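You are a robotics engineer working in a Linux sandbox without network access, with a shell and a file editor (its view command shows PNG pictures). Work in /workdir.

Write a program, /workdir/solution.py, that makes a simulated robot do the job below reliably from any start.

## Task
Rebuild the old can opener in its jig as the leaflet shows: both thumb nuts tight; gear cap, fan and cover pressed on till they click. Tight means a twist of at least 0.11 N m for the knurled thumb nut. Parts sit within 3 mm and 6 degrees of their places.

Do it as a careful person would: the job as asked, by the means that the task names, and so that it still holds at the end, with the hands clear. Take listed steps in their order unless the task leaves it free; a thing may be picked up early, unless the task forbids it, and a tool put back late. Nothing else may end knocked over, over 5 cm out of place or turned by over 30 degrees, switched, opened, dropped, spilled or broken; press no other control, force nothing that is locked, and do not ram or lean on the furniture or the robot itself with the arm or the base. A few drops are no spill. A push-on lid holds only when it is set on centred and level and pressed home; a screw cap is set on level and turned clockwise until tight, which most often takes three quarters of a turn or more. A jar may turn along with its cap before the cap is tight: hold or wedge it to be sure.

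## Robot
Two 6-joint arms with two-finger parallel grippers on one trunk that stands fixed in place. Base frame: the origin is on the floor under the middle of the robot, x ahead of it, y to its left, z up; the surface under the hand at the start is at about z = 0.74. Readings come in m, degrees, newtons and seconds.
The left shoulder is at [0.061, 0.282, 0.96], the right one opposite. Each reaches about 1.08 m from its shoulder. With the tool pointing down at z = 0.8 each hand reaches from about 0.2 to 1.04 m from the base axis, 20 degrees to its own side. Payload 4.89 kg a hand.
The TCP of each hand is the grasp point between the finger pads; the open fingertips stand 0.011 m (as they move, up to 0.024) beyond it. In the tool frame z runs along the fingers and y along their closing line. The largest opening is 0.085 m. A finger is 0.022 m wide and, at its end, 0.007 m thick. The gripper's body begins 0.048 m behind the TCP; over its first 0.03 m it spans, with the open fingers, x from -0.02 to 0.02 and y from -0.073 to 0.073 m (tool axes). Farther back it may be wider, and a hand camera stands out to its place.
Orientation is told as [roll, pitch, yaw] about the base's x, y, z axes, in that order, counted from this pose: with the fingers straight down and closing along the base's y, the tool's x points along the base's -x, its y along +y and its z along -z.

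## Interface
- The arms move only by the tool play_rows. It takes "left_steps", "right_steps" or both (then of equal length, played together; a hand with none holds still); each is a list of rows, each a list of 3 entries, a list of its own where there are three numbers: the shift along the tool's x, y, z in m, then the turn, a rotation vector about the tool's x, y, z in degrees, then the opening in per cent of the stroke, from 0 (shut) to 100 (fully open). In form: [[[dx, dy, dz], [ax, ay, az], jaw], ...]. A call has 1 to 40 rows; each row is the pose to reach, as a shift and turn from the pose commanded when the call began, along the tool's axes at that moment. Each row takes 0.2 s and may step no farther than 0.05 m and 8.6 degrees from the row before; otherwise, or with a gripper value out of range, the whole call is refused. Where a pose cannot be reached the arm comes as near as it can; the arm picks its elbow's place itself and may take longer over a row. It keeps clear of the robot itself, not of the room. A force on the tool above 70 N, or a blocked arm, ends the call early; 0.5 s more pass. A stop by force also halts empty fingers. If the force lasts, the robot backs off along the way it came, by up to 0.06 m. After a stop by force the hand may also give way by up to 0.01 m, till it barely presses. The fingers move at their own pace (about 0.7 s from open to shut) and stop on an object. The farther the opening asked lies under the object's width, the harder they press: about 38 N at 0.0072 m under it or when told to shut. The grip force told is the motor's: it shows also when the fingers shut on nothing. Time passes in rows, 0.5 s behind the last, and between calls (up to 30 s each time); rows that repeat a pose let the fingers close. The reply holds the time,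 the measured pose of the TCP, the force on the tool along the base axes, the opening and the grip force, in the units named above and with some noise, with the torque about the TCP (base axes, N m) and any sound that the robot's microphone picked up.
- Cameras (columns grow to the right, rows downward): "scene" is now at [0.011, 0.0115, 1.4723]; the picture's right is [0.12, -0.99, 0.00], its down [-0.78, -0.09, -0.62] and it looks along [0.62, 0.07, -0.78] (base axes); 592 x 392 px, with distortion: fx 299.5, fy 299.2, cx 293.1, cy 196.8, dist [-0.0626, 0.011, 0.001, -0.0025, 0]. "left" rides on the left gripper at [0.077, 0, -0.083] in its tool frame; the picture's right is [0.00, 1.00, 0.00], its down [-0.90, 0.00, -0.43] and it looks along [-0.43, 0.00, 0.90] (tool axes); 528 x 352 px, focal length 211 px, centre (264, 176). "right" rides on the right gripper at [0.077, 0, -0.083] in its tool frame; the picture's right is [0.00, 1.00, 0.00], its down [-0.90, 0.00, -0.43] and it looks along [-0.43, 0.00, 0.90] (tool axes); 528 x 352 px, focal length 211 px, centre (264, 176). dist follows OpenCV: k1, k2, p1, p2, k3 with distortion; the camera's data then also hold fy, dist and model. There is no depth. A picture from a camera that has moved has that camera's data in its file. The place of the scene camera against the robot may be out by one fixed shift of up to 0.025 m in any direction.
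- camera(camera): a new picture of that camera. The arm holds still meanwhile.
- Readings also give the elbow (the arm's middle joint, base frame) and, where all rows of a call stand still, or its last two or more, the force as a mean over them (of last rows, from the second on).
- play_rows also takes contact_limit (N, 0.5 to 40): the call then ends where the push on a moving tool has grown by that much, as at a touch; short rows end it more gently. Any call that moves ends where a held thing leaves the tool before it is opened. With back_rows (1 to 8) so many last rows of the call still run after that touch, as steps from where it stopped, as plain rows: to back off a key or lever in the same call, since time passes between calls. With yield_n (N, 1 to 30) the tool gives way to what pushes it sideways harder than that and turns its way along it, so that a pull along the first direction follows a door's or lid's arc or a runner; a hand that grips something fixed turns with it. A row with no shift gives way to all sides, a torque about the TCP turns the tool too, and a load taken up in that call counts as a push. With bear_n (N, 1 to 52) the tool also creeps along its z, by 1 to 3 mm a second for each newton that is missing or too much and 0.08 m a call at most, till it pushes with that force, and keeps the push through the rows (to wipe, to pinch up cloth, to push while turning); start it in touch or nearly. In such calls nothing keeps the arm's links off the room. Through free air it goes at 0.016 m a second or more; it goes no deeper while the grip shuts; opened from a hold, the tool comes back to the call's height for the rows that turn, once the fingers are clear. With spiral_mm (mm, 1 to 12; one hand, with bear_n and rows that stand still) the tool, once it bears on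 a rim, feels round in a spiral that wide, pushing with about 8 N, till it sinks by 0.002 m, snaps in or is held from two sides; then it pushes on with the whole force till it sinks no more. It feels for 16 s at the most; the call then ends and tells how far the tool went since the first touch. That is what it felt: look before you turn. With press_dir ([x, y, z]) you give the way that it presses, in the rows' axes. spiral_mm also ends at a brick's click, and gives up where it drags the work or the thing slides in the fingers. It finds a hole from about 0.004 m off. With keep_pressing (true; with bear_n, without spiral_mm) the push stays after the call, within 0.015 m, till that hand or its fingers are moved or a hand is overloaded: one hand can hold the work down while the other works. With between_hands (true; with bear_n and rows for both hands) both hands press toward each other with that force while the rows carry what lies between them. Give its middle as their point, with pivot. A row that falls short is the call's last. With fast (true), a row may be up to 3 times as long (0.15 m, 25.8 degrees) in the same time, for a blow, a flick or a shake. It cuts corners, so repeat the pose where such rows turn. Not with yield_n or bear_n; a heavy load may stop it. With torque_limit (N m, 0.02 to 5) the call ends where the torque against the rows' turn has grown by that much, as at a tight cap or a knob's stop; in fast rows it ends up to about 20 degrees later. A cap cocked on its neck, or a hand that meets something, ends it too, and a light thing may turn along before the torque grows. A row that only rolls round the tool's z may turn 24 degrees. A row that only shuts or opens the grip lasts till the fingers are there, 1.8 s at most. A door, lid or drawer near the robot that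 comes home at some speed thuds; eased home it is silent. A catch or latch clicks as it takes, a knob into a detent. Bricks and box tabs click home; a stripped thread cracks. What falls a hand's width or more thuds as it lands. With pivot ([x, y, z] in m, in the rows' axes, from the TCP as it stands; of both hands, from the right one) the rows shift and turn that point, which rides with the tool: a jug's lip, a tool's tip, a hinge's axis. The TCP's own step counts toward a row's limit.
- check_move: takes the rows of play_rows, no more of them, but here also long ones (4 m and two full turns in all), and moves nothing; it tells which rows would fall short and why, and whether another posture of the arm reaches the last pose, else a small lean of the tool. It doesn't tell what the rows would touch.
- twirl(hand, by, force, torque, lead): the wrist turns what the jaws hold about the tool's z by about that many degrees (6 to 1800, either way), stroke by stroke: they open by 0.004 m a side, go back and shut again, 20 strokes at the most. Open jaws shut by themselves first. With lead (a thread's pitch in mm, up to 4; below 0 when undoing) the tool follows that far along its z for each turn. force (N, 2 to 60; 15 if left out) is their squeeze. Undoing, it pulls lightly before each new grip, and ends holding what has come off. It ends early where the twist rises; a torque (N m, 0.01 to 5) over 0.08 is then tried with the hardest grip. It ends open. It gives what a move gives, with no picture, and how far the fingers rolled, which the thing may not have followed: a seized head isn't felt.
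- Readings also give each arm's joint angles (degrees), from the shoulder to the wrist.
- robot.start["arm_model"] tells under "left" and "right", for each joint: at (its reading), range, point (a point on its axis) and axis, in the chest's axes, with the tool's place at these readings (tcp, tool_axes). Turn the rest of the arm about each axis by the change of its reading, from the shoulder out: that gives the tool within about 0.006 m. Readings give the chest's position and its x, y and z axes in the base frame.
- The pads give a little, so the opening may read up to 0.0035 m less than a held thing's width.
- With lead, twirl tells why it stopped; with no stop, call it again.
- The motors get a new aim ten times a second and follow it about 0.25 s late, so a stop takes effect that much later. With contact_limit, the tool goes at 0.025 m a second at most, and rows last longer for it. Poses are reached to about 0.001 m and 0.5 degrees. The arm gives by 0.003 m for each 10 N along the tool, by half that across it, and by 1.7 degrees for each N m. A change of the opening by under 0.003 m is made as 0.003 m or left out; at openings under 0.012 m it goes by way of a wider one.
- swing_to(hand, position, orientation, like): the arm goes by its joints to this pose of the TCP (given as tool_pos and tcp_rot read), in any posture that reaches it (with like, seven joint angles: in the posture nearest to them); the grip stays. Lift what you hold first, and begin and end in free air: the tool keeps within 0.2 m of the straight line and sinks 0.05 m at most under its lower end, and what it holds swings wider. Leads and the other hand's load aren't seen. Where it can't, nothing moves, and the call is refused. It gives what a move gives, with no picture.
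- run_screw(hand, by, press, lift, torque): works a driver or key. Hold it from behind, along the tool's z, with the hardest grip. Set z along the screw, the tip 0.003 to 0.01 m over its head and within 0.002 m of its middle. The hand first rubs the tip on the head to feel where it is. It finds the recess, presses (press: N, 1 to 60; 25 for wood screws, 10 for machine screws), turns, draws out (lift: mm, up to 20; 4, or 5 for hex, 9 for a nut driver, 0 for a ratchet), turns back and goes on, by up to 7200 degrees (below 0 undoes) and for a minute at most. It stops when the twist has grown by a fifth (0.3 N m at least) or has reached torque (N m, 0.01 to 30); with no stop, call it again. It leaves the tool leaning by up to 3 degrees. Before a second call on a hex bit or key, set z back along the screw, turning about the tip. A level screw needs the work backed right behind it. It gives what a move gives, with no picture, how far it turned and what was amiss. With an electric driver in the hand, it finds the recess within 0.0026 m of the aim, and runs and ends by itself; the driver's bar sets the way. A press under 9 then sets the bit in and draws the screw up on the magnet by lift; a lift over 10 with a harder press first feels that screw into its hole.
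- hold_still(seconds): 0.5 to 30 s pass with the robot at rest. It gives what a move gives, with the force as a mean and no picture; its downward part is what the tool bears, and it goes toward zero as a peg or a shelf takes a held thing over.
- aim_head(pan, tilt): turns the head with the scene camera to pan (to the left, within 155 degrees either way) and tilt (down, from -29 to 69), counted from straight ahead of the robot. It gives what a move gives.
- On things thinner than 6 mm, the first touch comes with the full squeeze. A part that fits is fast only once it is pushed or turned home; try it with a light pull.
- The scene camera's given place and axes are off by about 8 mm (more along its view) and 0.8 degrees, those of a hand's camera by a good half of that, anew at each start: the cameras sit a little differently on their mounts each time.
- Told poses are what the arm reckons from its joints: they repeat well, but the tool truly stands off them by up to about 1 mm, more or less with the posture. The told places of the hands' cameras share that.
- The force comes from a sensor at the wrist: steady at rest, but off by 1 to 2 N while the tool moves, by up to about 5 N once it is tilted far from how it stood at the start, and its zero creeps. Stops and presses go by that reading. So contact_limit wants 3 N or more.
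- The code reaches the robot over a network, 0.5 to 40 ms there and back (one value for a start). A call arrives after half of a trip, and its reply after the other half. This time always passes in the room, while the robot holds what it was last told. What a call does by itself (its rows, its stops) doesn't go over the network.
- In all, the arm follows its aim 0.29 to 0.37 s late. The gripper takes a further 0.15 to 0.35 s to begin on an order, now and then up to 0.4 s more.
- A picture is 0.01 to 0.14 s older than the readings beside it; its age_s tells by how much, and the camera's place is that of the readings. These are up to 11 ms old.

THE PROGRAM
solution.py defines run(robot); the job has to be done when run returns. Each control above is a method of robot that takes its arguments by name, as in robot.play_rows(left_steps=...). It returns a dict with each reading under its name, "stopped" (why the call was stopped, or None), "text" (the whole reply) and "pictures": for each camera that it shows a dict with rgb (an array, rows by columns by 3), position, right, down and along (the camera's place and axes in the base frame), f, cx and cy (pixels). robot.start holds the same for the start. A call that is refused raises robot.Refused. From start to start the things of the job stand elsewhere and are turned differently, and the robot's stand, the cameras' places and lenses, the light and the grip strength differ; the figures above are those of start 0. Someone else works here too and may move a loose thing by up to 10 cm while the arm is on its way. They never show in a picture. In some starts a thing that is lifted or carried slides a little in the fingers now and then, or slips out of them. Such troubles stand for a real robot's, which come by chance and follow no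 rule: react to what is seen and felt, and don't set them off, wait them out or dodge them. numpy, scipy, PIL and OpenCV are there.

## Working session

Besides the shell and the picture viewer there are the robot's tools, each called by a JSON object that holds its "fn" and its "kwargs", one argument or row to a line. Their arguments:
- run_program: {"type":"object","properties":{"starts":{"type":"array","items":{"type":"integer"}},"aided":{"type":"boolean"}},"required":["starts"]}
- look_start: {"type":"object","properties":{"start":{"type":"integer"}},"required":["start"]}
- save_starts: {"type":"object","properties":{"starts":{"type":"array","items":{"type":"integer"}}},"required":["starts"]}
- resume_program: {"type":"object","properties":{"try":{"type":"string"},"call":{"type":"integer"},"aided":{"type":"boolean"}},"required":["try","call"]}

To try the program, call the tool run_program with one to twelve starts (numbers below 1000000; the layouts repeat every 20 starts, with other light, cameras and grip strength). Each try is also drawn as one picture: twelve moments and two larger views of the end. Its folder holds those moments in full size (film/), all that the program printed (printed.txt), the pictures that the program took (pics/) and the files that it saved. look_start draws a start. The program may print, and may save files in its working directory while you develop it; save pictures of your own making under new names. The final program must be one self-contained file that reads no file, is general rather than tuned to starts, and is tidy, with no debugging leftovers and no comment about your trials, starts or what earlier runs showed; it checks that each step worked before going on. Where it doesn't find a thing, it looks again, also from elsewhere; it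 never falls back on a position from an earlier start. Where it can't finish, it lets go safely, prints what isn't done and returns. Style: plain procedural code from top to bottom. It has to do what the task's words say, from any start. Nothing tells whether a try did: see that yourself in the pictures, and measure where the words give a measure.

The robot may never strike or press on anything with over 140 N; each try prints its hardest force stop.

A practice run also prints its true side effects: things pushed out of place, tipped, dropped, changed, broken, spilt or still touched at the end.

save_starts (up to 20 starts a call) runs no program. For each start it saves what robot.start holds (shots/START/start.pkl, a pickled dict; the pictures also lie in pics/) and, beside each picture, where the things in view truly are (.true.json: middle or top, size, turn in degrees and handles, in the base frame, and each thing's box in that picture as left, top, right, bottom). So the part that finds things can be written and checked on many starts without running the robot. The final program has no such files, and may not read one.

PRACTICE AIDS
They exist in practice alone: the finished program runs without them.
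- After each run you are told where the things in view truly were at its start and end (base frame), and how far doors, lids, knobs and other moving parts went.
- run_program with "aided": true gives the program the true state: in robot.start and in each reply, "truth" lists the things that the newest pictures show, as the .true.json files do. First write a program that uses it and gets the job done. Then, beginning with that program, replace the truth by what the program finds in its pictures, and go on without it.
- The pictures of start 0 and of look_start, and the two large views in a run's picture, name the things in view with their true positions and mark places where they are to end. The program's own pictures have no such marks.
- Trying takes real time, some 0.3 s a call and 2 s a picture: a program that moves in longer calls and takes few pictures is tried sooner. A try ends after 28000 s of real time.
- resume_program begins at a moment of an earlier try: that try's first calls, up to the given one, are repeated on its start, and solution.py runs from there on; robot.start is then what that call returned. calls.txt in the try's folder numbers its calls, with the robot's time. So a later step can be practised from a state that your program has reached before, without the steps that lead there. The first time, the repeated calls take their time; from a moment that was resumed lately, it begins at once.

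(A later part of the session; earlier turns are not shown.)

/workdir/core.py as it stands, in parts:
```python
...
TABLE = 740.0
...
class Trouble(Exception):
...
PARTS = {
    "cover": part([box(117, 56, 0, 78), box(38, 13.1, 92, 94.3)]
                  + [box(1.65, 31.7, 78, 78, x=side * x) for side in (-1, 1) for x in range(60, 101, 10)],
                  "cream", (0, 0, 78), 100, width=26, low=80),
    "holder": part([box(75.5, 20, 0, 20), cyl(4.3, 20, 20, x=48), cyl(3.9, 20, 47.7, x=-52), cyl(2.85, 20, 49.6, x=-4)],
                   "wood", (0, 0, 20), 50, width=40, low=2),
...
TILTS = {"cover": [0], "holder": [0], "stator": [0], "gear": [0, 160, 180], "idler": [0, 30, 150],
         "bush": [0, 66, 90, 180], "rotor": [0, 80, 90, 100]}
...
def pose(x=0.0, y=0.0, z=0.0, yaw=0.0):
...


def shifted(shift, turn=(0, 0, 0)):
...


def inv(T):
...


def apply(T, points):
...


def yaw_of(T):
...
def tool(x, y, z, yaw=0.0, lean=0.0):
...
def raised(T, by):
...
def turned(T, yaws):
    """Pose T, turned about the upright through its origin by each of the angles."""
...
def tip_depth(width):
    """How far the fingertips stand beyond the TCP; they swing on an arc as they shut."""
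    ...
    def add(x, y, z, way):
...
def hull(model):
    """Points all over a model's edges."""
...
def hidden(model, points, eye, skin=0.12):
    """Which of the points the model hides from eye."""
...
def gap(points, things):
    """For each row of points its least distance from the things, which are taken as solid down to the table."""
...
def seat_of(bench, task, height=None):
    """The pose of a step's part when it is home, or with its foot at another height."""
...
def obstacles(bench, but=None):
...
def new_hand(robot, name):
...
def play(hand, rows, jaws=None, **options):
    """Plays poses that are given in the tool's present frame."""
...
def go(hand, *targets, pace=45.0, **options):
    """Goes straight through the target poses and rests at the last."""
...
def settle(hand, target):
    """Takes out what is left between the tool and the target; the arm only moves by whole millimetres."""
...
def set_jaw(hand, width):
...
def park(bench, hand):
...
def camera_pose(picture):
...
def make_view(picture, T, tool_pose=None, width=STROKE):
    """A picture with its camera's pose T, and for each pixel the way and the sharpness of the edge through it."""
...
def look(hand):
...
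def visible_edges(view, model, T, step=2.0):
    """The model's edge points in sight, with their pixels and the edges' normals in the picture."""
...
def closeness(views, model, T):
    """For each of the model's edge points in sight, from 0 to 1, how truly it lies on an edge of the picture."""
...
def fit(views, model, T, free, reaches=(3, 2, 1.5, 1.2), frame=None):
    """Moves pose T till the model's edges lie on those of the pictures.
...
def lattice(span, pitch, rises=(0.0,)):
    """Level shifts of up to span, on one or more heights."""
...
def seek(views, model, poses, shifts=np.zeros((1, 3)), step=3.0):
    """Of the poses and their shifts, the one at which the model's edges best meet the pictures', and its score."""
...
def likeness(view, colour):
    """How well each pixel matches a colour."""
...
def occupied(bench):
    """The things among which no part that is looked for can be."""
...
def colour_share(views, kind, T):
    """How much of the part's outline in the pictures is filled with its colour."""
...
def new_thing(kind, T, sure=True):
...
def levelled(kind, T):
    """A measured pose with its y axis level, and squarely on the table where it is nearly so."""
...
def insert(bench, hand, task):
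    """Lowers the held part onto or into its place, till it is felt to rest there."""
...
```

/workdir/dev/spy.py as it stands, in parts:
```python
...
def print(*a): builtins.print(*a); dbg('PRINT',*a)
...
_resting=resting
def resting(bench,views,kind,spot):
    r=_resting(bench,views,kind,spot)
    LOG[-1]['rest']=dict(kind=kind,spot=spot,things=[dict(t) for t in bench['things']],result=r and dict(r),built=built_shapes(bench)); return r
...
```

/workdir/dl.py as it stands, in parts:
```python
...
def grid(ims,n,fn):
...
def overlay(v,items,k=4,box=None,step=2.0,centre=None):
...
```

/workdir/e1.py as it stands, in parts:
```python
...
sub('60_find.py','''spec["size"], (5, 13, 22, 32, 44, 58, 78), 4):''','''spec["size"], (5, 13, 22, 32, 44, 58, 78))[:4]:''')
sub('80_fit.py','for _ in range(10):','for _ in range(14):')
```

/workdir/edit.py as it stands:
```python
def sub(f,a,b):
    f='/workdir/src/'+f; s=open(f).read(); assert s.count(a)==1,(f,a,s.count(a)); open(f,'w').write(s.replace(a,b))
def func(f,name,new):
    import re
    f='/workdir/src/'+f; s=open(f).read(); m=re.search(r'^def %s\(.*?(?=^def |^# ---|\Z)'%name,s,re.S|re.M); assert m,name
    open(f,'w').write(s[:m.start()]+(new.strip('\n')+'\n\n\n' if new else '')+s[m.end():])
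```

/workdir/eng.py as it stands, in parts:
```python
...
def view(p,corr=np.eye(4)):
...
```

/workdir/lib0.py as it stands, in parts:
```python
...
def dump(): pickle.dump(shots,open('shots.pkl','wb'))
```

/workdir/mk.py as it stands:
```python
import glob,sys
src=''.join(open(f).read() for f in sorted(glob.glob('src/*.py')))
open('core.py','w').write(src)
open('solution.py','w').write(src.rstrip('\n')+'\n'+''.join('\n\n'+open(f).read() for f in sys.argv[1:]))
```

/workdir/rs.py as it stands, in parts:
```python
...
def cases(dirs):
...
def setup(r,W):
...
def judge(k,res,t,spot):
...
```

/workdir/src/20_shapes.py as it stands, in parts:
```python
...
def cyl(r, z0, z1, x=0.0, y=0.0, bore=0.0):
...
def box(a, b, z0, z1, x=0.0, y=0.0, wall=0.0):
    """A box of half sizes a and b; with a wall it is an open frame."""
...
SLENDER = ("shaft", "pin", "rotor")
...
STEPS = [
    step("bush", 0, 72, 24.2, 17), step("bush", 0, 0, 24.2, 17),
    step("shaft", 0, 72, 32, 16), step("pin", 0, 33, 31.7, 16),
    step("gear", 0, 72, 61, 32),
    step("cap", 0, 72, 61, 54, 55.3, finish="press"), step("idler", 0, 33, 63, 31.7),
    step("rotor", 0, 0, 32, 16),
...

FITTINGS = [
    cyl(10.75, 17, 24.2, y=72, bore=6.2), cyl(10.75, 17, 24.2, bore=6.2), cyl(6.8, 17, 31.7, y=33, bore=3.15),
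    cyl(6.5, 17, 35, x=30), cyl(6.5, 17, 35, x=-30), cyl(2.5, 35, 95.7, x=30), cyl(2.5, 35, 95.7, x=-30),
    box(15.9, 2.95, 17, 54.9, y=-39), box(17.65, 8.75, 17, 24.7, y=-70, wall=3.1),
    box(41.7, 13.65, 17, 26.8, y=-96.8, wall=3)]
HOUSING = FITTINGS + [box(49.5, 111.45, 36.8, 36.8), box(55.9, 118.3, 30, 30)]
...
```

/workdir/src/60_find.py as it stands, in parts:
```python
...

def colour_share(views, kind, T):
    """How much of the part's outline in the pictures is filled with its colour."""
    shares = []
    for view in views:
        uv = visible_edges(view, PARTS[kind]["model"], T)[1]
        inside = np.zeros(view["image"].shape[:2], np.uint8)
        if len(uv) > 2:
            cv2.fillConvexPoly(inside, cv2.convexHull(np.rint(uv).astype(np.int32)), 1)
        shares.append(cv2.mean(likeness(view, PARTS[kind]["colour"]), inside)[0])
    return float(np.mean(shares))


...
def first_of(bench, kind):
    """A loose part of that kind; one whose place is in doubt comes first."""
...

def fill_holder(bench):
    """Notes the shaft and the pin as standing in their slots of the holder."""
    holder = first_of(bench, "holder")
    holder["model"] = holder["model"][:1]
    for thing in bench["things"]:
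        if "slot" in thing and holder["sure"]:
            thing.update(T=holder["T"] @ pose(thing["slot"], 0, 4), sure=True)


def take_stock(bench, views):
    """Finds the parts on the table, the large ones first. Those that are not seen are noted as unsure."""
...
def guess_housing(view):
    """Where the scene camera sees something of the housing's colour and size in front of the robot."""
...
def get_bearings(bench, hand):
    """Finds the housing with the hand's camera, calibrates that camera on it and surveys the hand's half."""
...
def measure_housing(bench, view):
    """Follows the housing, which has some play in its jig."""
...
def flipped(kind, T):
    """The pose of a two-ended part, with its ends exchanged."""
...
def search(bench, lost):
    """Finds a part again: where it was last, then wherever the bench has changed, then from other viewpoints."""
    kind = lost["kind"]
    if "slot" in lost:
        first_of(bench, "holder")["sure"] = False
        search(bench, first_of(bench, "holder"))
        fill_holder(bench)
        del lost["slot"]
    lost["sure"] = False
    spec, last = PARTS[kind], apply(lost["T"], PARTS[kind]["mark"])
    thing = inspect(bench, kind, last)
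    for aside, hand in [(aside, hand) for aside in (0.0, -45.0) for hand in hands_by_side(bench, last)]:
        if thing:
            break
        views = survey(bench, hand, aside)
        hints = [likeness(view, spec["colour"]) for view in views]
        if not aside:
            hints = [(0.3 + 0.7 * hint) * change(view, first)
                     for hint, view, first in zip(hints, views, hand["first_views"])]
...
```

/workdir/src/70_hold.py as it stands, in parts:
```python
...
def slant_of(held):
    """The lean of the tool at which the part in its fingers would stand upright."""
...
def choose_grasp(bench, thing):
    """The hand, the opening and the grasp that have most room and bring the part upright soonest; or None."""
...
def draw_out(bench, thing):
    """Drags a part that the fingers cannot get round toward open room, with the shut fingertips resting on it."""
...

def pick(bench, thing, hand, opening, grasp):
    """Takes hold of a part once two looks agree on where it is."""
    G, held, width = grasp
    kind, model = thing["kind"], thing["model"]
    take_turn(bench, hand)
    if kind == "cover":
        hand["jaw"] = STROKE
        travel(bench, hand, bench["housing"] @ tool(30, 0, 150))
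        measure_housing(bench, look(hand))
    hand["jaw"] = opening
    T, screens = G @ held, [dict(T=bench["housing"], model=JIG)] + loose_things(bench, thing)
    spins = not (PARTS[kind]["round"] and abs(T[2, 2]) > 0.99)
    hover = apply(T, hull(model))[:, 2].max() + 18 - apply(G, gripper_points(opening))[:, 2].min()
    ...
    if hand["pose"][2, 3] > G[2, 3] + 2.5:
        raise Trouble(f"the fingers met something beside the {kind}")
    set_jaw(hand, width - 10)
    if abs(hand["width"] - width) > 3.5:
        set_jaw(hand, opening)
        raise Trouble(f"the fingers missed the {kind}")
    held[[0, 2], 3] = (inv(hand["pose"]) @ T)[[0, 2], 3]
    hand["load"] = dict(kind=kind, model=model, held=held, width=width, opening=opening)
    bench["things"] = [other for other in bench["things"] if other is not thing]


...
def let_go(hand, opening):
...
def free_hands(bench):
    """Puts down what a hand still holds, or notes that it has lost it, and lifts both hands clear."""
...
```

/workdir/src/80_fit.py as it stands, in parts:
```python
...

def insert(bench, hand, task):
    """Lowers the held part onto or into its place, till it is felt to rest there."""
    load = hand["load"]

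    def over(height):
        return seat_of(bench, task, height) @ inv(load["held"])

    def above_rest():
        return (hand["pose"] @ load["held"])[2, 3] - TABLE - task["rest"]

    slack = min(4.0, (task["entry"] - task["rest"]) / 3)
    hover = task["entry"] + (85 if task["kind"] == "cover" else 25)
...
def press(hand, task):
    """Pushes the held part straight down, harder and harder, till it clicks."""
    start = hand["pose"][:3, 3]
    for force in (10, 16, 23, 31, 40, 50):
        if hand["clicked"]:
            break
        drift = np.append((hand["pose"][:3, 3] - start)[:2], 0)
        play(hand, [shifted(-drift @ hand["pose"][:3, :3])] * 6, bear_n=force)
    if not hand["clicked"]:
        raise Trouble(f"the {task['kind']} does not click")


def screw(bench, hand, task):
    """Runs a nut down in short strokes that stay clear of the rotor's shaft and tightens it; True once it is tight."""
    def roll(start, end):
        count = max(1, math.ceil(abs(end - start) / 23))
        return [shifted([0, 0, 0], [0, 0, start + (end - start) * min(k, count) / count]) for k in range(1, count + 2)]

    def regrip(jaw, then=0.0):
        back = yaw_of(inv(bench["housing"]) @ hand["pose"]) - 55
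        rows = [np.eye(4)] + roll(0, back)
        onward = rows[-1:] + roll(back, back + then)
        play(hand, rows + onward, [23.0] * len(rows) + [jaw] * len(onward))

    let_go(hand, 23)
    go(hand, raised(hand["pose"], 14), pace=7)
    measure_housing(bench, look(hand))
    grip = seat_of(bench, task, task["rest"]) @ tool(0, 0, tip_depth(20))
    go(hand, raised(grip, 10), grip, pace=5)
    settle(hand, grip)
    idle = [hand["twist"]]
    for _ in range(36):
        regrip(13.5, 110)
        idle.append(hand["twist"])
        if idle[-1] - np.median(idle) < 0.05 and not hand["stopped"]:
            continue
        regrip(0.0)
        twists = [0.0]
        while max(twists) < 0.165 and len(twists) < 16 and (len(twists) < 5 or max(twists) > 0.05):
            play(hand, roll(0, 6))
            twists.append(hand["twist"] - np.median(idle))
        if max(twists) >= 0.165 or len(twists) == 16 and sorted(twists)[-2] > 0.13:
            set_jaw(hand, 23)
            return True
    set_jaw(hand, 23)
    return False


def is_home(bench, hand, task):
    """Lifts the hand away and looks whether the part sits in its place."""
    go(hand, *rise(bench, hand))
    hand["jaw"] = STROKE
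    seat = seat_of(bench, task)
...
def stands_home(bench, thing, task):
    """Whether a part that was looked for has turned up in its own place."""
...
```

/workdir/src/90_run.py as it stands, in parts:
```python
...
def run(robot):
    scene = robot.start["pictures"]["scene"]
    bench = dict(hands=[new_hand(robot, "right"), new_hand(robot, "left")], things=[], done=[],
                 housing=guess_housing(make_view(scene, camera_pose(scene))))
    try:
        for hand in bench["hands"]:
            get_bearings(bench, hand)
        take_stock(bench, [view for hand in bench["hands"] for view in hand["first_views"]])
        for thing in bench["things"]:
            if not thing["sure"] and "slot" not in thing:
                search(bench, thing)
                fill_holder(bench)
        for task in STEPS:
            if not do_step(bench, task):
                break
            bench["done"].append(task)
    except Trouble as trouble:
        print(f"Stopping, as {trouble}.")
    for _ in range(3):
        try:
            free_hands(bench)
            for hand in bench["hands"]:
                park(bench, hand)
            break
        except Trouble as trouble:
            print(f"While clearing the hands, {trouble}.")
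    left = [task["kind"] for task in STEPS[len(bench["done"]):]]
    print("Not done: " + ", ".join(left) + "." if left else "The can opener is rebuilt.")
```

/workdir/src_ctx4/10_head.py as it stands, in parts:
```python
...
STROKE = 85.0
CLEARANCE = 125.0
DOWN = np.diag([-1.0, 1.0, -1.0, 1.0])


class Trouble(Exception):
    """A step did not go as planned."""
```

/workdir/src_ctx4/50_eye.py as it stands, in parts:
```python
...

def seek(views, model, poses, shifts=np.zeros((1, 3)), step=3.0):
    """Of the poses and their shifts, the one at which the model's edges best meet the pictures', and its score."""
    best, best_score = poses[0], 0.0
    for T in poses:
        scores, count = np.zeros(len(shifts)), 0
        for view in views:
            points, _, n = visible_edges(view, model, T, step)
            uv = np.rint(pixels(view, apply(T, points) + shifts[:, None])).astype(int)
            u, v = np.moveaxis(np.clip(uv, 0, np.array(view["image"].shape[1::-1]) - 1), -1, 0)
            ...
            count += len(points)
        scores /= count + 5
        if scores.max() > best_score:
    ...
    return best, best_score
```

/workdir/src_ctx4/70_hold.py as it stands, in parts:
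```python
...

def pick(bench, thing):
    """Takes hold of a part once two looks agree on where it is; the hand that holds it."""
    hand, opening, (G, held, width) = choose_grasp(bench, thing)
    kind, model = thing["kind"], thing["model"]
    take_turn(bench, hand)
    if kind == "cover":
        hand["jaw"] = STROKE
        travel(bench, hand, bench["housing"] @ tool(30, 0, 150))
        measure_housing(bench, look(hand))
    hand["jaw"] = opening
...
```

View /workdir/v/a.png

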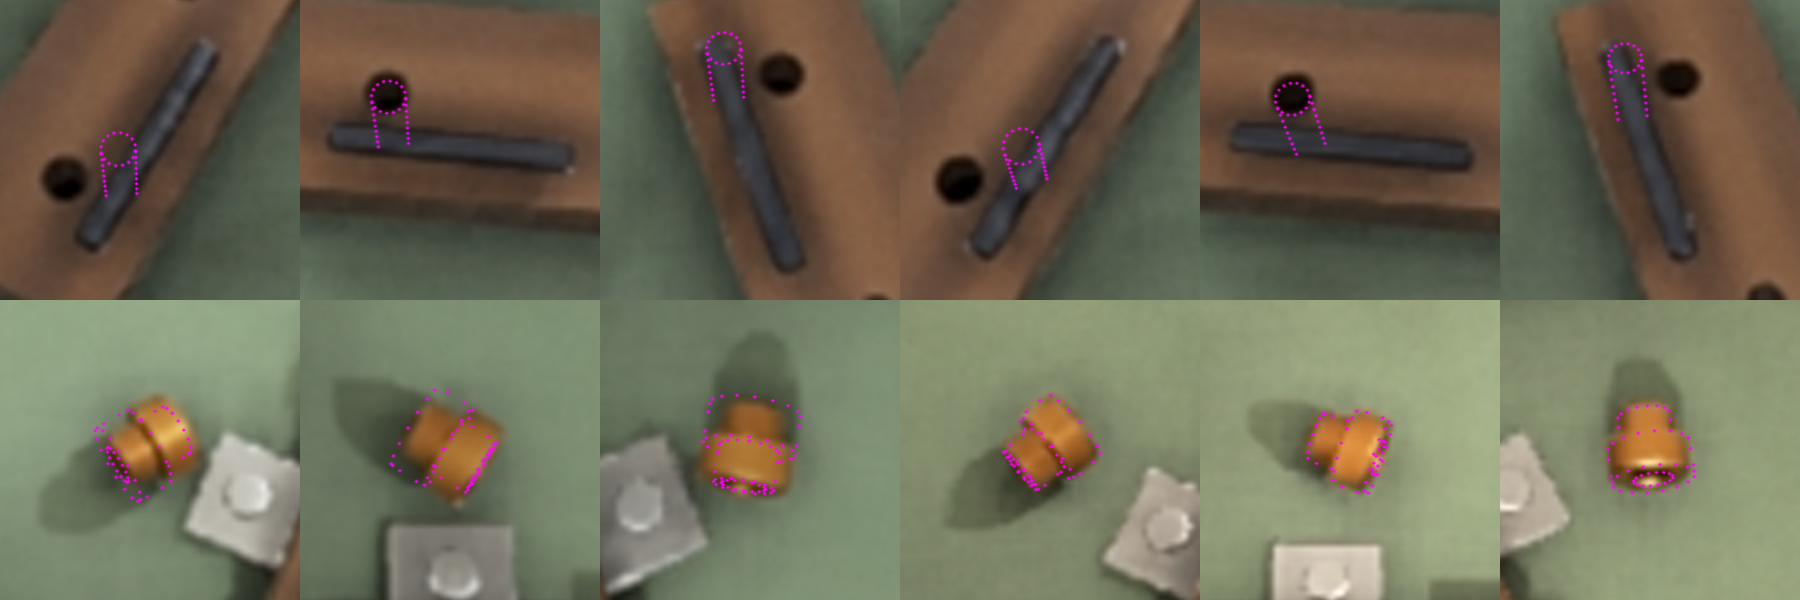

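```bash
cd /workdir && cat > e2.py <<'EOF'
from edit import *
func('60_find.py','resting','''
def resting(bench, views, kind, spot):
    """A part that rests near the spot in any way, on the table or on other things; or None."""
    spec = PARTS[kind]
    model, points = spec["model"], hull(spec["model"])
    length = np.ptp(points, axis=0).max()
    around, things = spot[:2] + lattice(12, 4)[:, :2], obstacles(bench)
    levels = [0] + [h for h in range(6, 100, 9) if gap(np.insert(around, 2, TABLE + h - 5, 1), things) < 0]
    shifts = lattice(min(15 + length / 3, 60), max(1.5, length / 60), (-3, 0, 3) if levels[1:] else (0,))
    near = [cv2.dilate(likeness(view, spec["colour"]), np.ones((7, 7), np.uint8)) for view in views]
    tinted = [dict(view, edges=view["edges"] * np.clip(3 * n, 0.3, 1)[..., None]) for view, n in zip(views, near)]
    guesses = []
    for tilt in TILTS.get(kind, [0, 90] + [180] * (not spec["two_ended"])):
        P = shifted([0, 0, 0], [0, tilt, 0]) @ shifted(-spec["mark"])
        P = raised(P, TABLE - apply(P, points)[:, 2].min())
        whole = 180 if spec["two_ended"] or kind in ("cover", "switch") and tilt != 90 else 360
        yaws = [0] if spec["round"] and tilt % 180 == 0 else np.arange(0, whole, np.clip(330 / length, 3, 15))
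        for sector in np.array_split(yaws, min(len(yaws), whole // 90)):
            poses = [pose(*spot[:2], level, yaw) @ P for level in levels for yaw in sector]
            T = seek(tinted, model, poses, shifts, 2 + length / 20)[0]
            if length > 100:
                T = seek(views, model, turned(T, (-2, -1, 0, 1, 2)), lattice(14, 1.0))[0]
            T = levelled(kind, fit(views, model, T, (2, 2, 2, 3, 3, 3), frame=shifted(apply(T, spec["mark"]))))
            guesses.append(fit(views, model, T, (2, 2, 0, 0, 0, 3), (1.5, 1.2), shifted(apply(T, spec["mark"]))))
    guesses = [T for T in guesses if gap(apply(T, spec["mark"])[None], occupied(bench)) > 0]
    T = max(guesses, key=lambda T: (closeness(views, model, T) - 0.3).sum(), default=None)
    STAT[:] = [] if T is None else [seek(views, model, [T], step=2.0)[1], closeness(views, model, T).mean(), colour_share(views, kind, T)]
    return None if T is None else new_thing(kind, T)


STAT = []
''')
EOF
python3 e2.py && python3 mk.py && cat > t18.py <<'EOF'
from rs import *
import core
seen=set(); t0=time.time(); out=[]
for d,n,r,t,W in cases(sys.argv[2:]):
    j0=judge(r['kind'],r['result'],t,r['spot']); key=(d,r['kind'],j0[0],t and tuple(np.round(np.array(t['centre'])*200)),j0[0]!='ok' and n)
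    if key in seen: continue
    seen.add(key); b,V=setup(r,W); t1=time.time(); res=resting(b,V,r['kind'],r['spot']); j=judge(r['kind'],res,t,r['spot'])
    out.append((d,n,r['kind'],j0[0],j,list(core.STAT),time.time()-t1))
pickle.dump(out,open(sys.argv[1],'wb')); print(time.time()-t0)
EOF
cat > t19.py <<'EOF'
import pickle,numpy as np
O=pickle.load(open('o18a','rb'))+pickle.load(open('o18b','rb'))
f=lambda o:'%s:%d %s d%.0f %s %s'%(o[0][2:].replace('_start','/'),o[1],o[2],o[4][1],np.round(o[5],2),o[4][2])
ok=sorted([o for o in O if o[4][0]=='ok'],key=lambda o:o[5][0]+o[5][1]); print(len(ok),'ok, lowest:'); [print(' ',f(o)) for o in ok[:12]]
bad=sorted([o for o in O if o[4][0]!='ok' and o[5]],key=lambda o:-o[5][0]-o[5][1]); print(len(bad),'bad, highest:'); [print(' ',o[4][0],f(o)) for o in bad[:14]]
print('near but not ok:'); [print(' ',o[3],o[4][0],f(o)) for o in O if o[4][0]!='ok' and o[4][1]<22]
print('max time',max(o[6] for o in O))
EOF
(python3 t18.py o18a 020_start7 020_start19 022_start6 &  python3 t18.py o18b 020_start8 020_start16 019_start1 019_start2 019_start13 022_start4 022_start5; wait) && python3 t19.py
```

```text
386.74301195144653
524.9756758213043
162 ok, lowest:
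  0/7:138 bush d5 [0.52 0.51 0.54] (1.0, 90, 90)
  0/8:98 bush d23 [0.58 0.52 0.54] (0.8, 90, 90)
  0/8:733 switch d0 [0.61 0.52 0.38] (0.7, 0, 0)
  0/7:400 cap d5 [0.66 0.52 0.54] (0.5, 0, 0)
  0/8:764 weight d1 [0.66 0.52 0.69] (0.2, 0, 0)
  0/8:155 bush d6 [0.54 0.66 0.54] (1.1, 90, 90)
  0/8:138 bush d11 [0.57 0.63 0.55] (1.1, 90, 90)
  0/19:1179 weight d10 [0.72 0.49 0.78] (0.8, 0, 0)
  2/5:247 pin d3 [0.65 0.57 0.47] (1.1, 90, 90)
  0/7:1101 fan d19 [0.62 0.6  0.49] (1.2, 90, 94)
  2/6:136 bush d2 [0.55 0.68 0.46] (0.2, 90, 90)
  2/6:80 bush d16 [0.58 0.65 0.56] (0.4, 90, 90)
74 bad, highest:
  FALSE 0/8:503 spacer d999 [0.79 0.77 0.29] None
  FALSE 0/7:1013 fan d371 [0.84 0.54 0.  ] (363.1, 90, 94)
  WRONG 2/6:198 bush d4 [0.59 0.56 0.54] (1.6, 72, 90)
  WRONG 2/6:114 bush d24 [0.52 0.57 0.46] (1.5, 67, 90)
  FALSE 0/16:475 pin d65 [0.59 0.49 0.05] (56.3, 90, 90)
  FALSE 2/6:149 bush d35 [0.65 0.41 0.06] (67.5, 90, 0)
  FALSE 0/16:279 shaft d307 [0.56 0.45 0.51] (311.0, 0, 90)
  FALSE 0/7:1019 fan d366 [0.53 0.45 0.03] (361.2, 90, 94)
  FALSE 0/16:242 shaft d999 [0.47 0.51 0.43] None
  FALSE 0/16:445 shaft d999 [0.47 0.5  0.46] None
  FALSE 0/16:396 shaft d999 [0.51 0.46 0.52] None
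  FALSE 0/16:439 shaft d307 [0.45 0.49 0.16] (309.9, 0, 90)
  FALSE 0/16:236 shaft d307 [0.49 0.45 0.23] (311.6, 0, 90)
  FALSE 0/16:1230 stator d40 [0.54 0.38 0.04] (33.8, 0, 0)
near but not ok:
  MISS WRONG 2/6:143 bush d15 [0.34 0.3  0.56] (10.8, 90, 0)
  MISS WRONG 2/6:155 bush d4 [0.51 0.38 0.55] (14.6, 66, 0)
  WRONG WRONG 2/6:198 bush d4 [0.59 0.56 0.54] (1.6, 72, 90)
  MISS WRONG 2/5:128 pin d6 [0.33 0.32 0.42] (10.1, 0, 90)
max time 114.47608399391174
```

```bash
cd /workdir && cat > e2.py <<'EOF'
from edit import *
sub('50_eye.py','''def seek(views, model, poses, shifts=np.zeros((1, 3)), step=3.0):
    """Of the poses and their shifts, the one at which the model's edges best meet the pictures', and its score."""''','''def seek(views, model, poses, shifts=np.zeros((1, 3)), step=3.0, doubt=5):
    """Of the poses and their shifts, the one at which the model's edges best meet the pictures', and its score.

    doubt counts as so many edge points that meet nothing, which lowers the score of a pose that is mostly hidden.
    """''')
sub('50_eye.py','scores /= count + 5','scores /= count + doubt')
sub('60_find.py','shifts, 2 + length / 20)[0]','shifts, 2 + length / 20, 80)[0]')
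EOF
python3 e2.py && python3 mk.py && python3 t16.py 022_start5:128 022_start6:198 022_start6:114 020_start19:293 020_start8:236 020_start16:130 | cut -c1-150;  python3 - <<'EOF'
import pickle
O=pickle.load(open('/workdir/o18a','rb'))+pickle.load(open('/workdir/o18b','rb'))
print([(o[2],round(o[6])) for o in sorted(O,key=lambda o:-o[6])[:12]])
EOF
```

```text
020_start16 130 shaft (array([618., 347., 764.]), 90) old None
    [631.93 344.04 764.85] [ 0. -0.  1.] n 120 sum -6.8 score 0.27 col 0.15
    [619.03 347.22 762.67] [0.97 0.26 0.  ] n 186 sum 69.3 score 0.81 col 0.46
    [627.   323.58 762.88] [-0.38  0.93  0.  ] n 157 sum -9.3 score 0.28 col 0.02
    [619.03 347.22 762.67] [0.97 0.26 0.  ] n 186 sum 69.3 score 0.81 col 0.46
020_start19 293 pin (array([707., 256., 767.]), 0) old [707.43 256.12 766.81]
    [707.4  256.1  767.27] [ 0. -0.  1.] n 132 sum 62.3 score 0.77 col 0.13
    [706.78 262.55 763.17] [-1.    0.08  0.  ] n 195 sum -21.7 score 0.22 col 0.02
    [707.4  256.1  767.27] [ 0. -0.  1.] n 132 sum 62.3 score 0.77 col 0.13
020_start8 236 pin (array([652., 266., 767.]), 0) old [651.69 266.88 766.73]
    [651.68 266.88 766.73] [0. 0. 1.] n 132 sum 60.4 score 0.76 col 0.14
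    [651.68 266.88 766.73] [0. 0. 1.] n 132 sum 60.4 score 0.76 col 0.14
022_start5 128 pin (array([729., 326., 763.]), 90) old None
    [725.59 306.36 783.22] [-0.  0.  1.] n 172 sum -15.9 score 0.28 col 0.21
    [729.73 325.71 762.35] [0.05 1.   0.  ] n 185 sum 37.4 score 0.65 col 0.46
    [730.37 323.57 763.84] [-0.04  1.    0.  ] n 195 sum 5.8 score 0.54 col 0.38
    [729.73 325.71 762.35] [0.05 1.   0.  ] n 185 sum 37.4 score 0.65 col 0.46
022_start6 114 bush (array([825.,  95., 749.]), 90) old None
    [827.46  94.03 747.5 ] [0. 0. 1.] n 198 sum 17.3 score 0.47 col 0.40
    [824.13  94.45 748.33] [ 0.92 -0.04  0.4 ] n 230 sum 55.4 score 0.51 col 0.46
    [828.23  93.92 748.33] [-0.23  0.89  0.4 ] n 227 sum 13.4 score 0.43 col 0.39
    [833.21  94.01 748.43] [-0.91 -0.04  0.42] n 221 sum 15.0 score 0.44 col 0.34
    [823.63  95.   748.38] [ 0.9  -0.2   0.39] n 225 sum 59.8 score 0.52 col 0.46
    [826.16  94.61 749.  ] [ 0.3   0.95 -0.  ] n 241 sum 51.1 score 0.46 col 0.43
    [827.11  95.4  749.  ] [ 0.11  0.99 -0.  ] n 259 sum 36.6 score 0.41 col 0.41
    [829.44  93.7  749.  ] [-0.28 -0.96  0.  ] n 232 sum 35.5 score 0.39 col 0.39
    [824.53  96.46 749.  ] [ 0.87 -0.49  0.  ] n 258 sum 28.7 score 0.43 col 0.43
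    [825.96  94.22 747.5 ] [ 0.  0. -1.] n 278 sum 35.1 score 0.57 col 0.42
    [823.63  95.   748.38] [ 0.9  -0.2   0.39] n 225 sum 59.8 score 0.52 col 0.46
022_start6 198 bush (array([508., 297., 749.]), 90) old [508.52 298.53 748.63]
    [507.39 297.83 747.5 ] [-0.  0.  1.] n 192 sum 12.1 score 0.57 col 0.52
    [509.53 297.46 748.63] [0.7  0.65 0.31] n 226 sum 59.1 score 0.59 col 0.54
    [508.06 298.32 748.38] [-0.89  0.24  0.38] n 230 sum 13.5 score 0.47 col 0.46
    [510.09 296.34 748.33] [-0.88 -0.23  0.4 ] n 231 sum 8.9 score 0.49 col 0.50
    [508.28 297.46 748.47] [ 0.43 -0.83  0.36] n 221 sum 32.2 score 0.48 col 0.53
    [507.74 295.96 749.  ] [ 0.72  0.7  -0.  ] n 249 sum 66.0 score 0.53 col 0.54
    [509.12 297.35 749.  ] [-0.97  0.23 -0.  ] n 223 sum 22.5 score 0.46 col 0.54
    [507.63 295.63 749.  ] [-0.71 -0.7  -0.  ] n 234 sum 17.3 score 0.46 col 0.48
    [508.82 295.32 749.  ] [ 0.98 -0.2   0.  ] n 258 sum 14.3 score 0.39 col 0.51
    [510.04 297.84 747.5 ] [-0.  0. -1.] n 286 sum 23.5 score 0.59 col 0.51
    [507.74 295.96 749.  ] [ 0.72  0.7  -0.  ] n 249 sum 66.0 score 0.53 col 0.54
[('rotor', 114), ('rotor', 67), ('stator', 66), ('cover', 21), ('cover', 21), ('rotor', 20), ('rotor', 17), ('rotor', 17), ('rotor', 17), ('rotor', 16), ('rotor', 16), ('rotor', 16)]
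```

```bash
cd /workdir && cat > e2.py <<'EOF'
from edit import *
sub('20_shapes.py','''FITTINGS = [
''','''STUDS = [cyl(2.5, 35, 95.7, x=30), cyl(2.5, 35, 95.7, x=-30)]
FITTINGS = STUDS + [
''')
sub('20_shapes.py',''' cyl(6.5, 17, 35, x=-30), cyl(2.5, 35, 95.7, x=30), cyl(2.5, 35, 95.7, x=-30),
    box(15.9, 2.95, 17, 54.9, y=-39), box(17.65, 8.75, 17, 24.7, y=-70, wall=3.1),
    box(41.7''',''' cyl(6.5, 17, 35, x=-30), box(15.9, 2.95, 17, 54.9, y=-39),
    box(17.65, 8.75, 17, 24.7, y=-70, wall=3.1), box(41.7''')
sub('60_find.py','''    guesses = [T for T in guesses if gap(apply(T, spec["mark"])[None], occupied(bench)) > 0]
    T = max(guesses, key=lambda T: (closeness(views, model, T) - 0.3).sum(), default=None)
    STAT[:] = [] if T is None else [seek(views, model, [T], step=2.0)[1], closeness(views, model, T).mean(), colour_share(views, kind, T)]
    return None if T is None else new_thing(kind, T)


STAT = []
''','''    taken = occupied(bench) + [dict(T=bench["housing"], model=STUDS)] * (kind in SLENDER)
    guesses = [T for T in guesses if gap(apply(T, spec["mark"])[None], taken) > 0]
    guesses = [T for T in guesses if colour_share(views, kind, T) > 0.07]
    if not guesses:
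        return None
    T = max(guesses, key=lambda T: (closeness(views, model, T) - 0.3).sum())
    merit = seek(views, model, [T], step=2.0)[1] + closeness(views, model, T).mean()
    if again and merit < 1.25 and np.linalg.norm((apply(T, spec["mark"]) - spot)[:2]) > 10:
        return resting(bench, views, kind, apply(T, spec["mark"]), False)
    return new_thing(kind, T) if merit > 1.03 else None
''')
sub('60_find.py','def resting(bench, views, kind, spot):','def resting(bench, views, kind, spot, again=True):')
sub('60_find.py','''def colour_share(views, kind, T):
    """How much of the part's outline in the pictures is filled with its colour."""
    shares = []
    for view in views:
        uv = visible_edges(view, PARTS[kind]["model"], T)[1]
        inside = np.zeros(view["image"].shape[:2], np.uint8)
        if len(uv) > 2:
            cv2.fillConvexPoly(inside, cv2.convexHull(np.rint(uv).astype(np.int32)), 1)
        shares.append(cv2.mean(likeness(view, PARTS[kind]["colour"]), inside)[0])
    return float(np.mean(shares))''','''def colour_share(views, kind, T):
    """How much of the part's outline in the pictures is filled with its colour."""
    shares = []
    for view in views:
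        uv = visible_edges(view, PARTS[kind]["model"], T)[1]
        inside = np.zeros(view["image"].shape[:2], np.uint8)
        if len(uv) > 2:
            cv2.fillConvexPoly(inside, cv2.convexHull(np.rint(uv).astype(np.int32)), 1)
        patch = dict(view, image=view["image"][inside > 0])
        shares.append(likeness(patch, PARTS[kind]["colour"]).mean() if inside.any() else 0.0)
    return float(np.mean(shares))''')
EOF
python3 e2.py && python3 mk.py && sed -i 's/^def resting(bench,views,kind,spot):/def resting(bench,views,kind,spot,again=True):\n    if not again: return _resting(bench,views,kind,spot,False)/' dev/spy.py && sed -i 's/list(core.STAT)/res and [seek(V,res["model"],[res["T"]],step=2.0)[1],closeness(V,res["model"],res["T"]).mean(),colour_share(V,r["kind"],res["T"])] or []/' t18.py && (python3 t18.py o18a 020_start7 020_start19 022_start6 022_start4 &  python3 t18.py o18b 020_start8 020_start16 019_start1 019_start2 019_start13 022_start5; wait) && python3 t19.py
```

```text
493.0096056461334
Still running in the background as job /tmp/bash_jobs.1000/cfe47d49065b (pid 5584).
```

```bash
cat /tmp/bash_jobs.1000/cfe47d49065b/stdout /tmp/bash_jobs.1000/cfe47d49065b/stderr
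```

```text
493.0096056461334
800.3132131099701
171 ok, lowest:
  2/6:198 bush d4 [0.53 0.57 0.54] (1.1, 90, 90)
  0/8:733 switch d0 [0.61 0.52 0.38] (0.7, 0, 0)
  2/5:128 pin d6 [0.65 0.5  0.46] (1.0, 90, 90)
  0/7:971 fan d20 [0.63 0.54 0.49] (1.1, 90, 94)
  0/7:400 cap d5 [0.66 0.52 0.54] (0.5, 0, 0)
  0/8:764 weight d1 [0.66 0.52 0.69] (0.2, 0, 0)
  0/8:155 bush d6 [0.54 0.66 0.54] (1.1, 90, 90)
  0/7:1101 fan d19 [0.63 0.58 0.48] (1.0, 90, 94)
  0/8:138 bush d11 [0.57 0.63 0.55] (1.1, 90, 90)
  0/19:1179 weight d10 [0.72 0.49 0.78] (0.8, 0, 0)
  2/5:247 pin d3 [0.65 0.57 0.47] (1.1, 90, 90)
  2/6:80 bush d16 [0.58 0.64 0.56] (0.4, 90, 90)
4 bad, highest:
  FALSE 0/8:503 spacer d999 [0.79 0.77 0.29] None
  FALSE 2/5:219 pin d433 [0.68 0.78 0.08] (473.8, 90, 90)
  FALSE 0/7:1059 fan d376 [0.58 0.51 0.08] (409.0, 9, 94)
  FALSE 0/16:279 shaft d307 [0.57 0.47 0.49] (311.2, 0, 90)
near but not ok:
  WRONG MISS 0/7:138 bush d5 [] None
  MISS MISS 2/6:143 bush d15 [] None
  MISS MISS 2/6:155 bush d4 [] None
  ok MISS 0/8:557 stator d11 [] None
  ok MISS 0/16:1260 stator d21 [] None
max time 304.29976058006287
```

```bash
cd /workdir && python3 - <<'EOF'
import pickle,collections
O=pickle.load(open('/workdir/o18a','rb'))+pickle.load(open('/workdir/o18b','rb'))
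m=collections.defaultdict(list)
for o in O:
    if o[4][0]=='ok': m[o[2]].append(o[5][2])
print({k:round(min(v),2) for k,v in m.items()})
print([(o[0],o[1],o[2],round(o[6])) for o in sorted(O,key=lambda o:-o[6])[:6]])
EOF
cat > t20.py <<'EOF'
from rs import *
want={(a.split(':')[0],int(a.split(':')[1])) for a in sys.argv[1:]}
ims=[]
for d,n,r,t,W in cases(sorted({w[0] for w in want})):
    if (d,n) not in want: continue
    b,V=setup(r,W); k=r['kind']; m=PARTS[k]['model']; t0=time.time(); res=resting(b,V,k,r['spot'])
    print(d,n,k,judge(k,res,t,r['spot']),res and (apply(inv(b['housing']),res['T'][:3,3]),round(colour_share(V,k,res['T']),2)),round(time.time()-t0))
    if res: ims+=[overlay(v,[(m,res['T'])],4,(260,260),step=3) for v in V]
if ims: grid(ims,6,'v/a.png')
EOF
python3 t20.py 020_start16:279 022_start5:219
```

```text
{'bush': 0.3, 'shaft': 0.23, 'pin': 0.1, 'gear': 0.4, 'cap': 0.38, 'idler': 0.76, 'rotor': 0.25, 'spacer': 0.29, 'stator': 0.07, 'bridge': 0.55, 'nut': 0.38, 'fan': 0.48, 'switch': 0.35, 'weight': 0.69, 'cover': 0.3}
[('020_start7', 503, 'rotor', 304), ('020_start7', 480, 'rotor', 87), ('020_start16', 1253, 'stator', 76), ('020_start7', 1047, 'fan', 22), ('020_start19', 1230, 'cover', 21), ('020_start19', 1212, 'cover', 21)]
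020_start16 279 shaft ('FALSE', np.float64(306.9089622753503), (311.2, 0, 90)) (array([73.64, -6.83,  5.94]), 0.49) 5
022_start5 219 pin ('FALSE', np.float64(433.4634235256329), (473.8, 90, 90)) (array([  79.82, -216.97,   20.86]), 0.08) 4
```

View /workdir/v/a.png

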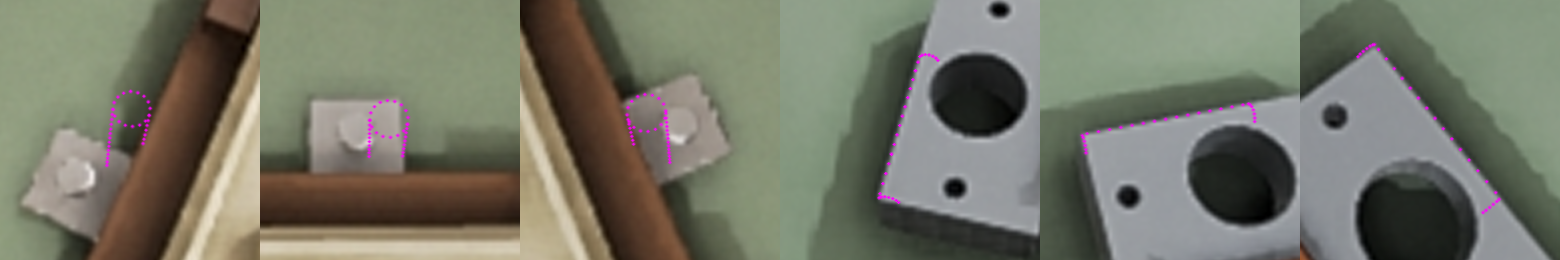

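```bash
cd /workdir && cat > e2.py <<'EOF'
from edit import *
sub('60_find.py','''    guesses = [T for T in guesses if gap(apply(T, spec["mark"])[None], taken) > 0]
    guesses = [T for T in guesses if colour_share(views, kind, T) > 0.07]
''','''    guesses = [T for T in guesses if gap(apply(T, spec["mark"])[None], taken) > 1.5
               and colour_share(views, kind, T) > (0.04 if kind in ("stator", "pin") else 0.14)]
''')
sub('60_find.py','if merit > 1.03 else None','if merit > 1.06 else None')
sub('60_find.py','max(1.5, length / 60), (-3, 0, 3)','float(np.clip(length / 35, 1.5, 4)), (-3, 0, 3)')
sub('60_find.py','''            if length > 100:
                T = seek(views, model, turned(T, (-2, -1, 0, 1, 2)), lattice(14, 1.0))[0]
''','''            if length > 60:
                T = seek(views, model, turned(T, (-2, -1, 0, 1, 2)), lattice(length // 17, 1.0))[0]
''')
sub('60_find.py','np.clip(330 / length, 3, 15)','np.clip(380 / length, 4, 15)')
sub('60_find.py','''        first_of(bench, "holder")["sure"] = False
        search''','''        for thing in bench["things"]:
            thing["sure"] &= "slot" not in thing
        search''')

func('80_fit.py','screw','''
def screw(bench, hand, task):
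    """Runs a nut down in short strokes that stay clear of the rotor's shaft, and tightens it with the hardest grip."""
    def roll(start, end):
        count = max(1, math.ceil(abs(end - start) / 23))
        return [shifted([0, 0, 0], [0, 0, start + (end - start) * min(k, count) / count]) for k in range(1, count + 2)]

    def regrip(jaw, then=0.0):
        back = yaw_of(inv(bench["housing"]) @ hand["pose"]) - STROKE_TURN / 2
        rows = [np.eye(4)] + roll(0, back)
        onward = rows[-1:] + roll(back, back + then)
        play(hand, rows + onward, [23.0] * len(rows) + [jaw] * len(onward))

    if above_rest(hand, task) < -1.5:
        hand["load"]["held"] = flipped("nut", hand["load"]["held"])
        raise Trouble("the nut does not take hold of the thread this way up")
    let_go(hand, 23)
    go(hand, raised(hand["pose"], 14), pace=7)
    measure_housing(bench, look(hand))
    grip = seat_of(bench, task, task["rest"]) @ tool(0, 0, tip_depth(20))
    go(hand, raised(grip, 10), grip, pace=5)
    settle(hand, grip)
    idle = [hand["twist"]]
    for turn in range(STROKE_TURN, 2 * THREAD_TURN, STROKE_TURN):
        regrip(13.5, STROKE_TURN)
        idle.append(hand["twist"])
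        if turn < THREAD_TURN and idle[-1] - np.median(idle) < 0.06:
            continue
        # The pads slip from knurl to knurl, so the twist rises and falls: its peak counts.
        regrip(0.0)
        twists = [0.0]
        while max(twists) < 1.5 * TIGHT and len(twists) < 17 and (len(twists) < 7 or max(twists) > 0.05):
            play(hand, roll(0, 6))
            twists.append(hand["twist"] - np.median(idle))
        if max(twists) >= 1.5 * TIGHT or sorted(twists)[-2] > 1.2 * TIGHT:
            set_jaw(hand, 23)
            return True
    set_jaw(hand, 23)
    return False
''')
sub('10_head.py','''CLEARANCE = 125.0
''','''CLEARANCE = 125.0
TIGHT = 0.11
THREAD_TURN = 2200
STROKE_TURN = 110
''')
sub('80_fit.py','''def insert(bench, hand, task):''','''def above_rest(hand, task):
    """How far the held part is above the height at which it should come to rest."""
    return (hand["pose"] @ hand["load"]["held"])[2, 3] - TABLE - task["rest"]


def insert(bench, hand, task):''')
sub('80_fit.py','''    def above_rest():
        return (hand["pose"] @ load["held"])[2, 3] - TABLE - task["rest"]

''','')
s=open('src/80_fit.py').read().replace('above_rest()','above_rest(hand, task)'); open('src/80_fit.py','w').write(s)
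sub('80_fit.py','''    if not hand["clicked"]:
        raise Trouble(f"the {task['kind']} does not click")
''','''    return hand["clicked"]
''')
sub('80_fit.py','"""Pushes the held part straight down, harder and harder, till it clicks."""','"""Pushes the held part straight down, harder and harder; True once it has clicked."""')
func('80_fit.py','do_step','''
def take_out(bench, kind):
    """Takes hold of a part that was already in, so that its step is to be done again; the hand that holds it."""
    task = next(task for task in bench["done"] if task["kind"] == kind)
    thing = new_thing(kind, seat_of(bench, task))
    free_hands(bench)
    bench["done"].remove(task)
    bench["things"].append(thing)
    return pick(bench, thing)


def do_step(bench, task):
    """Takes one part from wherever it is toward its place; the step counts as done once the part is seen there."""
    kind = task["kind"]
    free_hands(bench)
    thing = first_of(bench, kind)
    if not thing["sure"] and not search(bench, thing):
        raise Defeat(f"the {kind} is not to be found")
    if not ((thing.get("finished") or not task["finish"]) and stands_home(bench, thing, task)):
        hand = pick(bench, thing)
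        if thing["T"][2, 2] < 0.99 or abs(slant_of(hand["load"]["held"])) > 1:
            return
        insert(bench, hand, task)
        if task["finish"] == "screw" and not screw(bench, hand, task):
            raise Defeat("the nut does not get tight")
        if task["finish"] == "press" and not press(hand, task):
            if kind == "cap":
                # Only the shaft's head holds the cap, and a shaft that has fallen may have gone in the other way up.
                take_out(bench, "gear")
                load = take_out(bench, "shaft")["load"]
                load["held"] = flipped("shaft", load["held"])
            raise Trouble(f"the {kind} does not click")
        if hand["load"]:
            let_go(hand, hand["load"]["width"] + 4)
        thing = dict(new_thing(kind, seat_of(bench, task), False), finished=True)
        bench["things"].append(thing)
        if not is_home(bench, hand, task):
            raise Trouble(f"the {kind} is not seen in its place")
    forget(bench, thing)
    bench["done"].append(task)
''')
sub('70_hold.py','''def pick(bench, thing, hand, opening, grasp):
    """Takes hold of a part once two looks agree on where it is."""
    G, held, width = grasp
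    kind, model = thing["kind"], thing["model"]
''','''def pick(bench, thing):
    """Takes hold of a part once two looks agree on where it is; the hand that holds it."""
    kind, model, choice = thing["kind"], thing["model"], choose_grasp(bench, thing)
    if not choice:
        draw_out(bench, thing)
        raise Trouble(f"the {kind} had to be drawn out of a corner")
    hand, opening, (G, held, width) = choice
''')
sub('70_hold.py','''    bench["things"] = [other for other in bench["things"] if other is not thing]
''','''    forget(bench, thing)
    return hand
''')
sub('60_find.py','''def fill_holder(bench):''','''def forget(bench, thing):
    bench["things"] = [other for other in bench["things"] if other is not thing]


def fill_holder(bench):''')
sub('10_head.py','''    """A step did not go as planned."""
''','''    """A step did not go as planned and can be begun again."""


class Defeat(Exception):
    """The job cannot be finished."""
''')
func('90_run.py','run','''
def steps_left(bench):
    return [task for task in STEPS if task not in bench["done"]]


def rebuild(bench):
    """Looks the bench over and works through the steps, each from wherever its part is if something goes wrong."""
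    for hand in bench["hands"]:
        get_bearings(bench, hand)
    take_stock(bench, [view for hand in bench["hands"] for view in hand["first_views"]])
    for thing in bench["things"]:
        if not thing["sure"] and "slot" not in thing:
            search(bench, thing)
            fill_holder(bench)
    tries = []
    while steps_left(bench):
        task = steps_left(bench)[0]
        tries.append(task)
        if tries.count(task) > 16 or task["kind"] == "cap" and bench["refitted"] > 2:
            raise Defeat(f"the {task['kind']} cannot be brought home")
        try:
            do_step(bench, task)
        except Trouble as trouble:
            print(f"Trying again, as {trouble}.")


def run(robot):
    scene = robot.start["pictures"]["scene"]
    bench = dict(hands=[new_hand(robot, "right"), new_hand(robot, "left")], things=[], done=[],
                 housing=guess_housing(make_view(scene, camera_pose(scene))))
    try:
        rebuild(bench)
    except (Trouble, Defeat) as reason:
        print(f"Stopping, as {reason}.")
    for _ in range(3):
        try:
            free_hands(bench)
            for hand in bench["hands"]:
                park(bench, hand)
            break
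        except Trouble as trouble:
            print(f"While clearing the hands, {trouble}.")
    left = [task["kind"] for task in steps_left(bench)]
    print("Not done: " + ", ".join(left) + "." if left else "The can opener is rebuilt.")
''')
sub('90_run.py',''' > 16 or task["kind"] == "cap" and bench["refitted"] > 2:''',' > 16:')
sub('80_fit.py','''            if kind == "cap":
''','''            if kind == "cap" and bench["shaft_has_fallen"]:
''')
sub('80_fit.py','''                take_out(bench, "gear")
''','''                take_out(bench, "gear")
''')
sub('80_fit.py','''            if kind == "cap" and bench["shaft_has_fallen"]:
''','''            if kind == "cap" and "shaft" in bench["searched"]:
''')
sub('90_run.py','things=[], done=[],\n                 housing','things=[], done=[], searched=set(),\n                 housing')
sub('60_find.py','''    lost["sure"] = False
''','''    lost["sure"] = False
    bench["searched"].add(kind)
''')
EOF
python3 e2.py && python3 mk.py && python3 t20.py 020_start16:279 022_start5:219 020_start7:503 020_start7:1232 020_start19:1212 020_start8:557 020_start16:1260 022_start6:396 022_start6:428 020_start7:1059 | cut -c1-170
```

```text
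020_start16 279 shaft ('neg', np.float64(306.9089622753503), None) None 3
020_start16 1260 stator ('ok', np.float64(20.621942968062356), (0.4, 0, 0)) (array([-166.69, -217.74,    0.  ]), 0.07) 4
020_start19 1212 cover ('ok', np.float64(0.40871646317044685), (0.3, 0, 0)) (array([-149.25,  318.53,    0.  ]), 0.31) 15
020_start7 503 rotor ('neg', np.float64(179.1478063660571), None) None 96
020_start7 1059 fan ('neg', np.float64(375.5673172815871), None) None 10
020_start7 1232 cover ('ok', np.float64(0.4242640687119446), (0.6, 0, 0)) (array([-231.9 ,  368.06,    0.  ]), 0.56) 3
020_start8 557 stator ('ok', np.float64(11.14177336008037), (0.6, 0, 0)) (array([ -37.3 , -409.23,    0.  ]), 0.06) 4
022_start5 219 pin ('neg', np.float64(433.4634235256329), None) None 3
022_start6 396 rotor ('ok', np.float64(13.803260484392878), (1.0, 90, 90)) (array([-138.5 ,  148.72,   12.9 ]), 0.42) 8
022_start6 428 rotor ('ok', np.float64(14.159082855822142), (1.0, 90, 90)) (array([-208.55,  200.35,   12.9 ]), 0.43) 8
```

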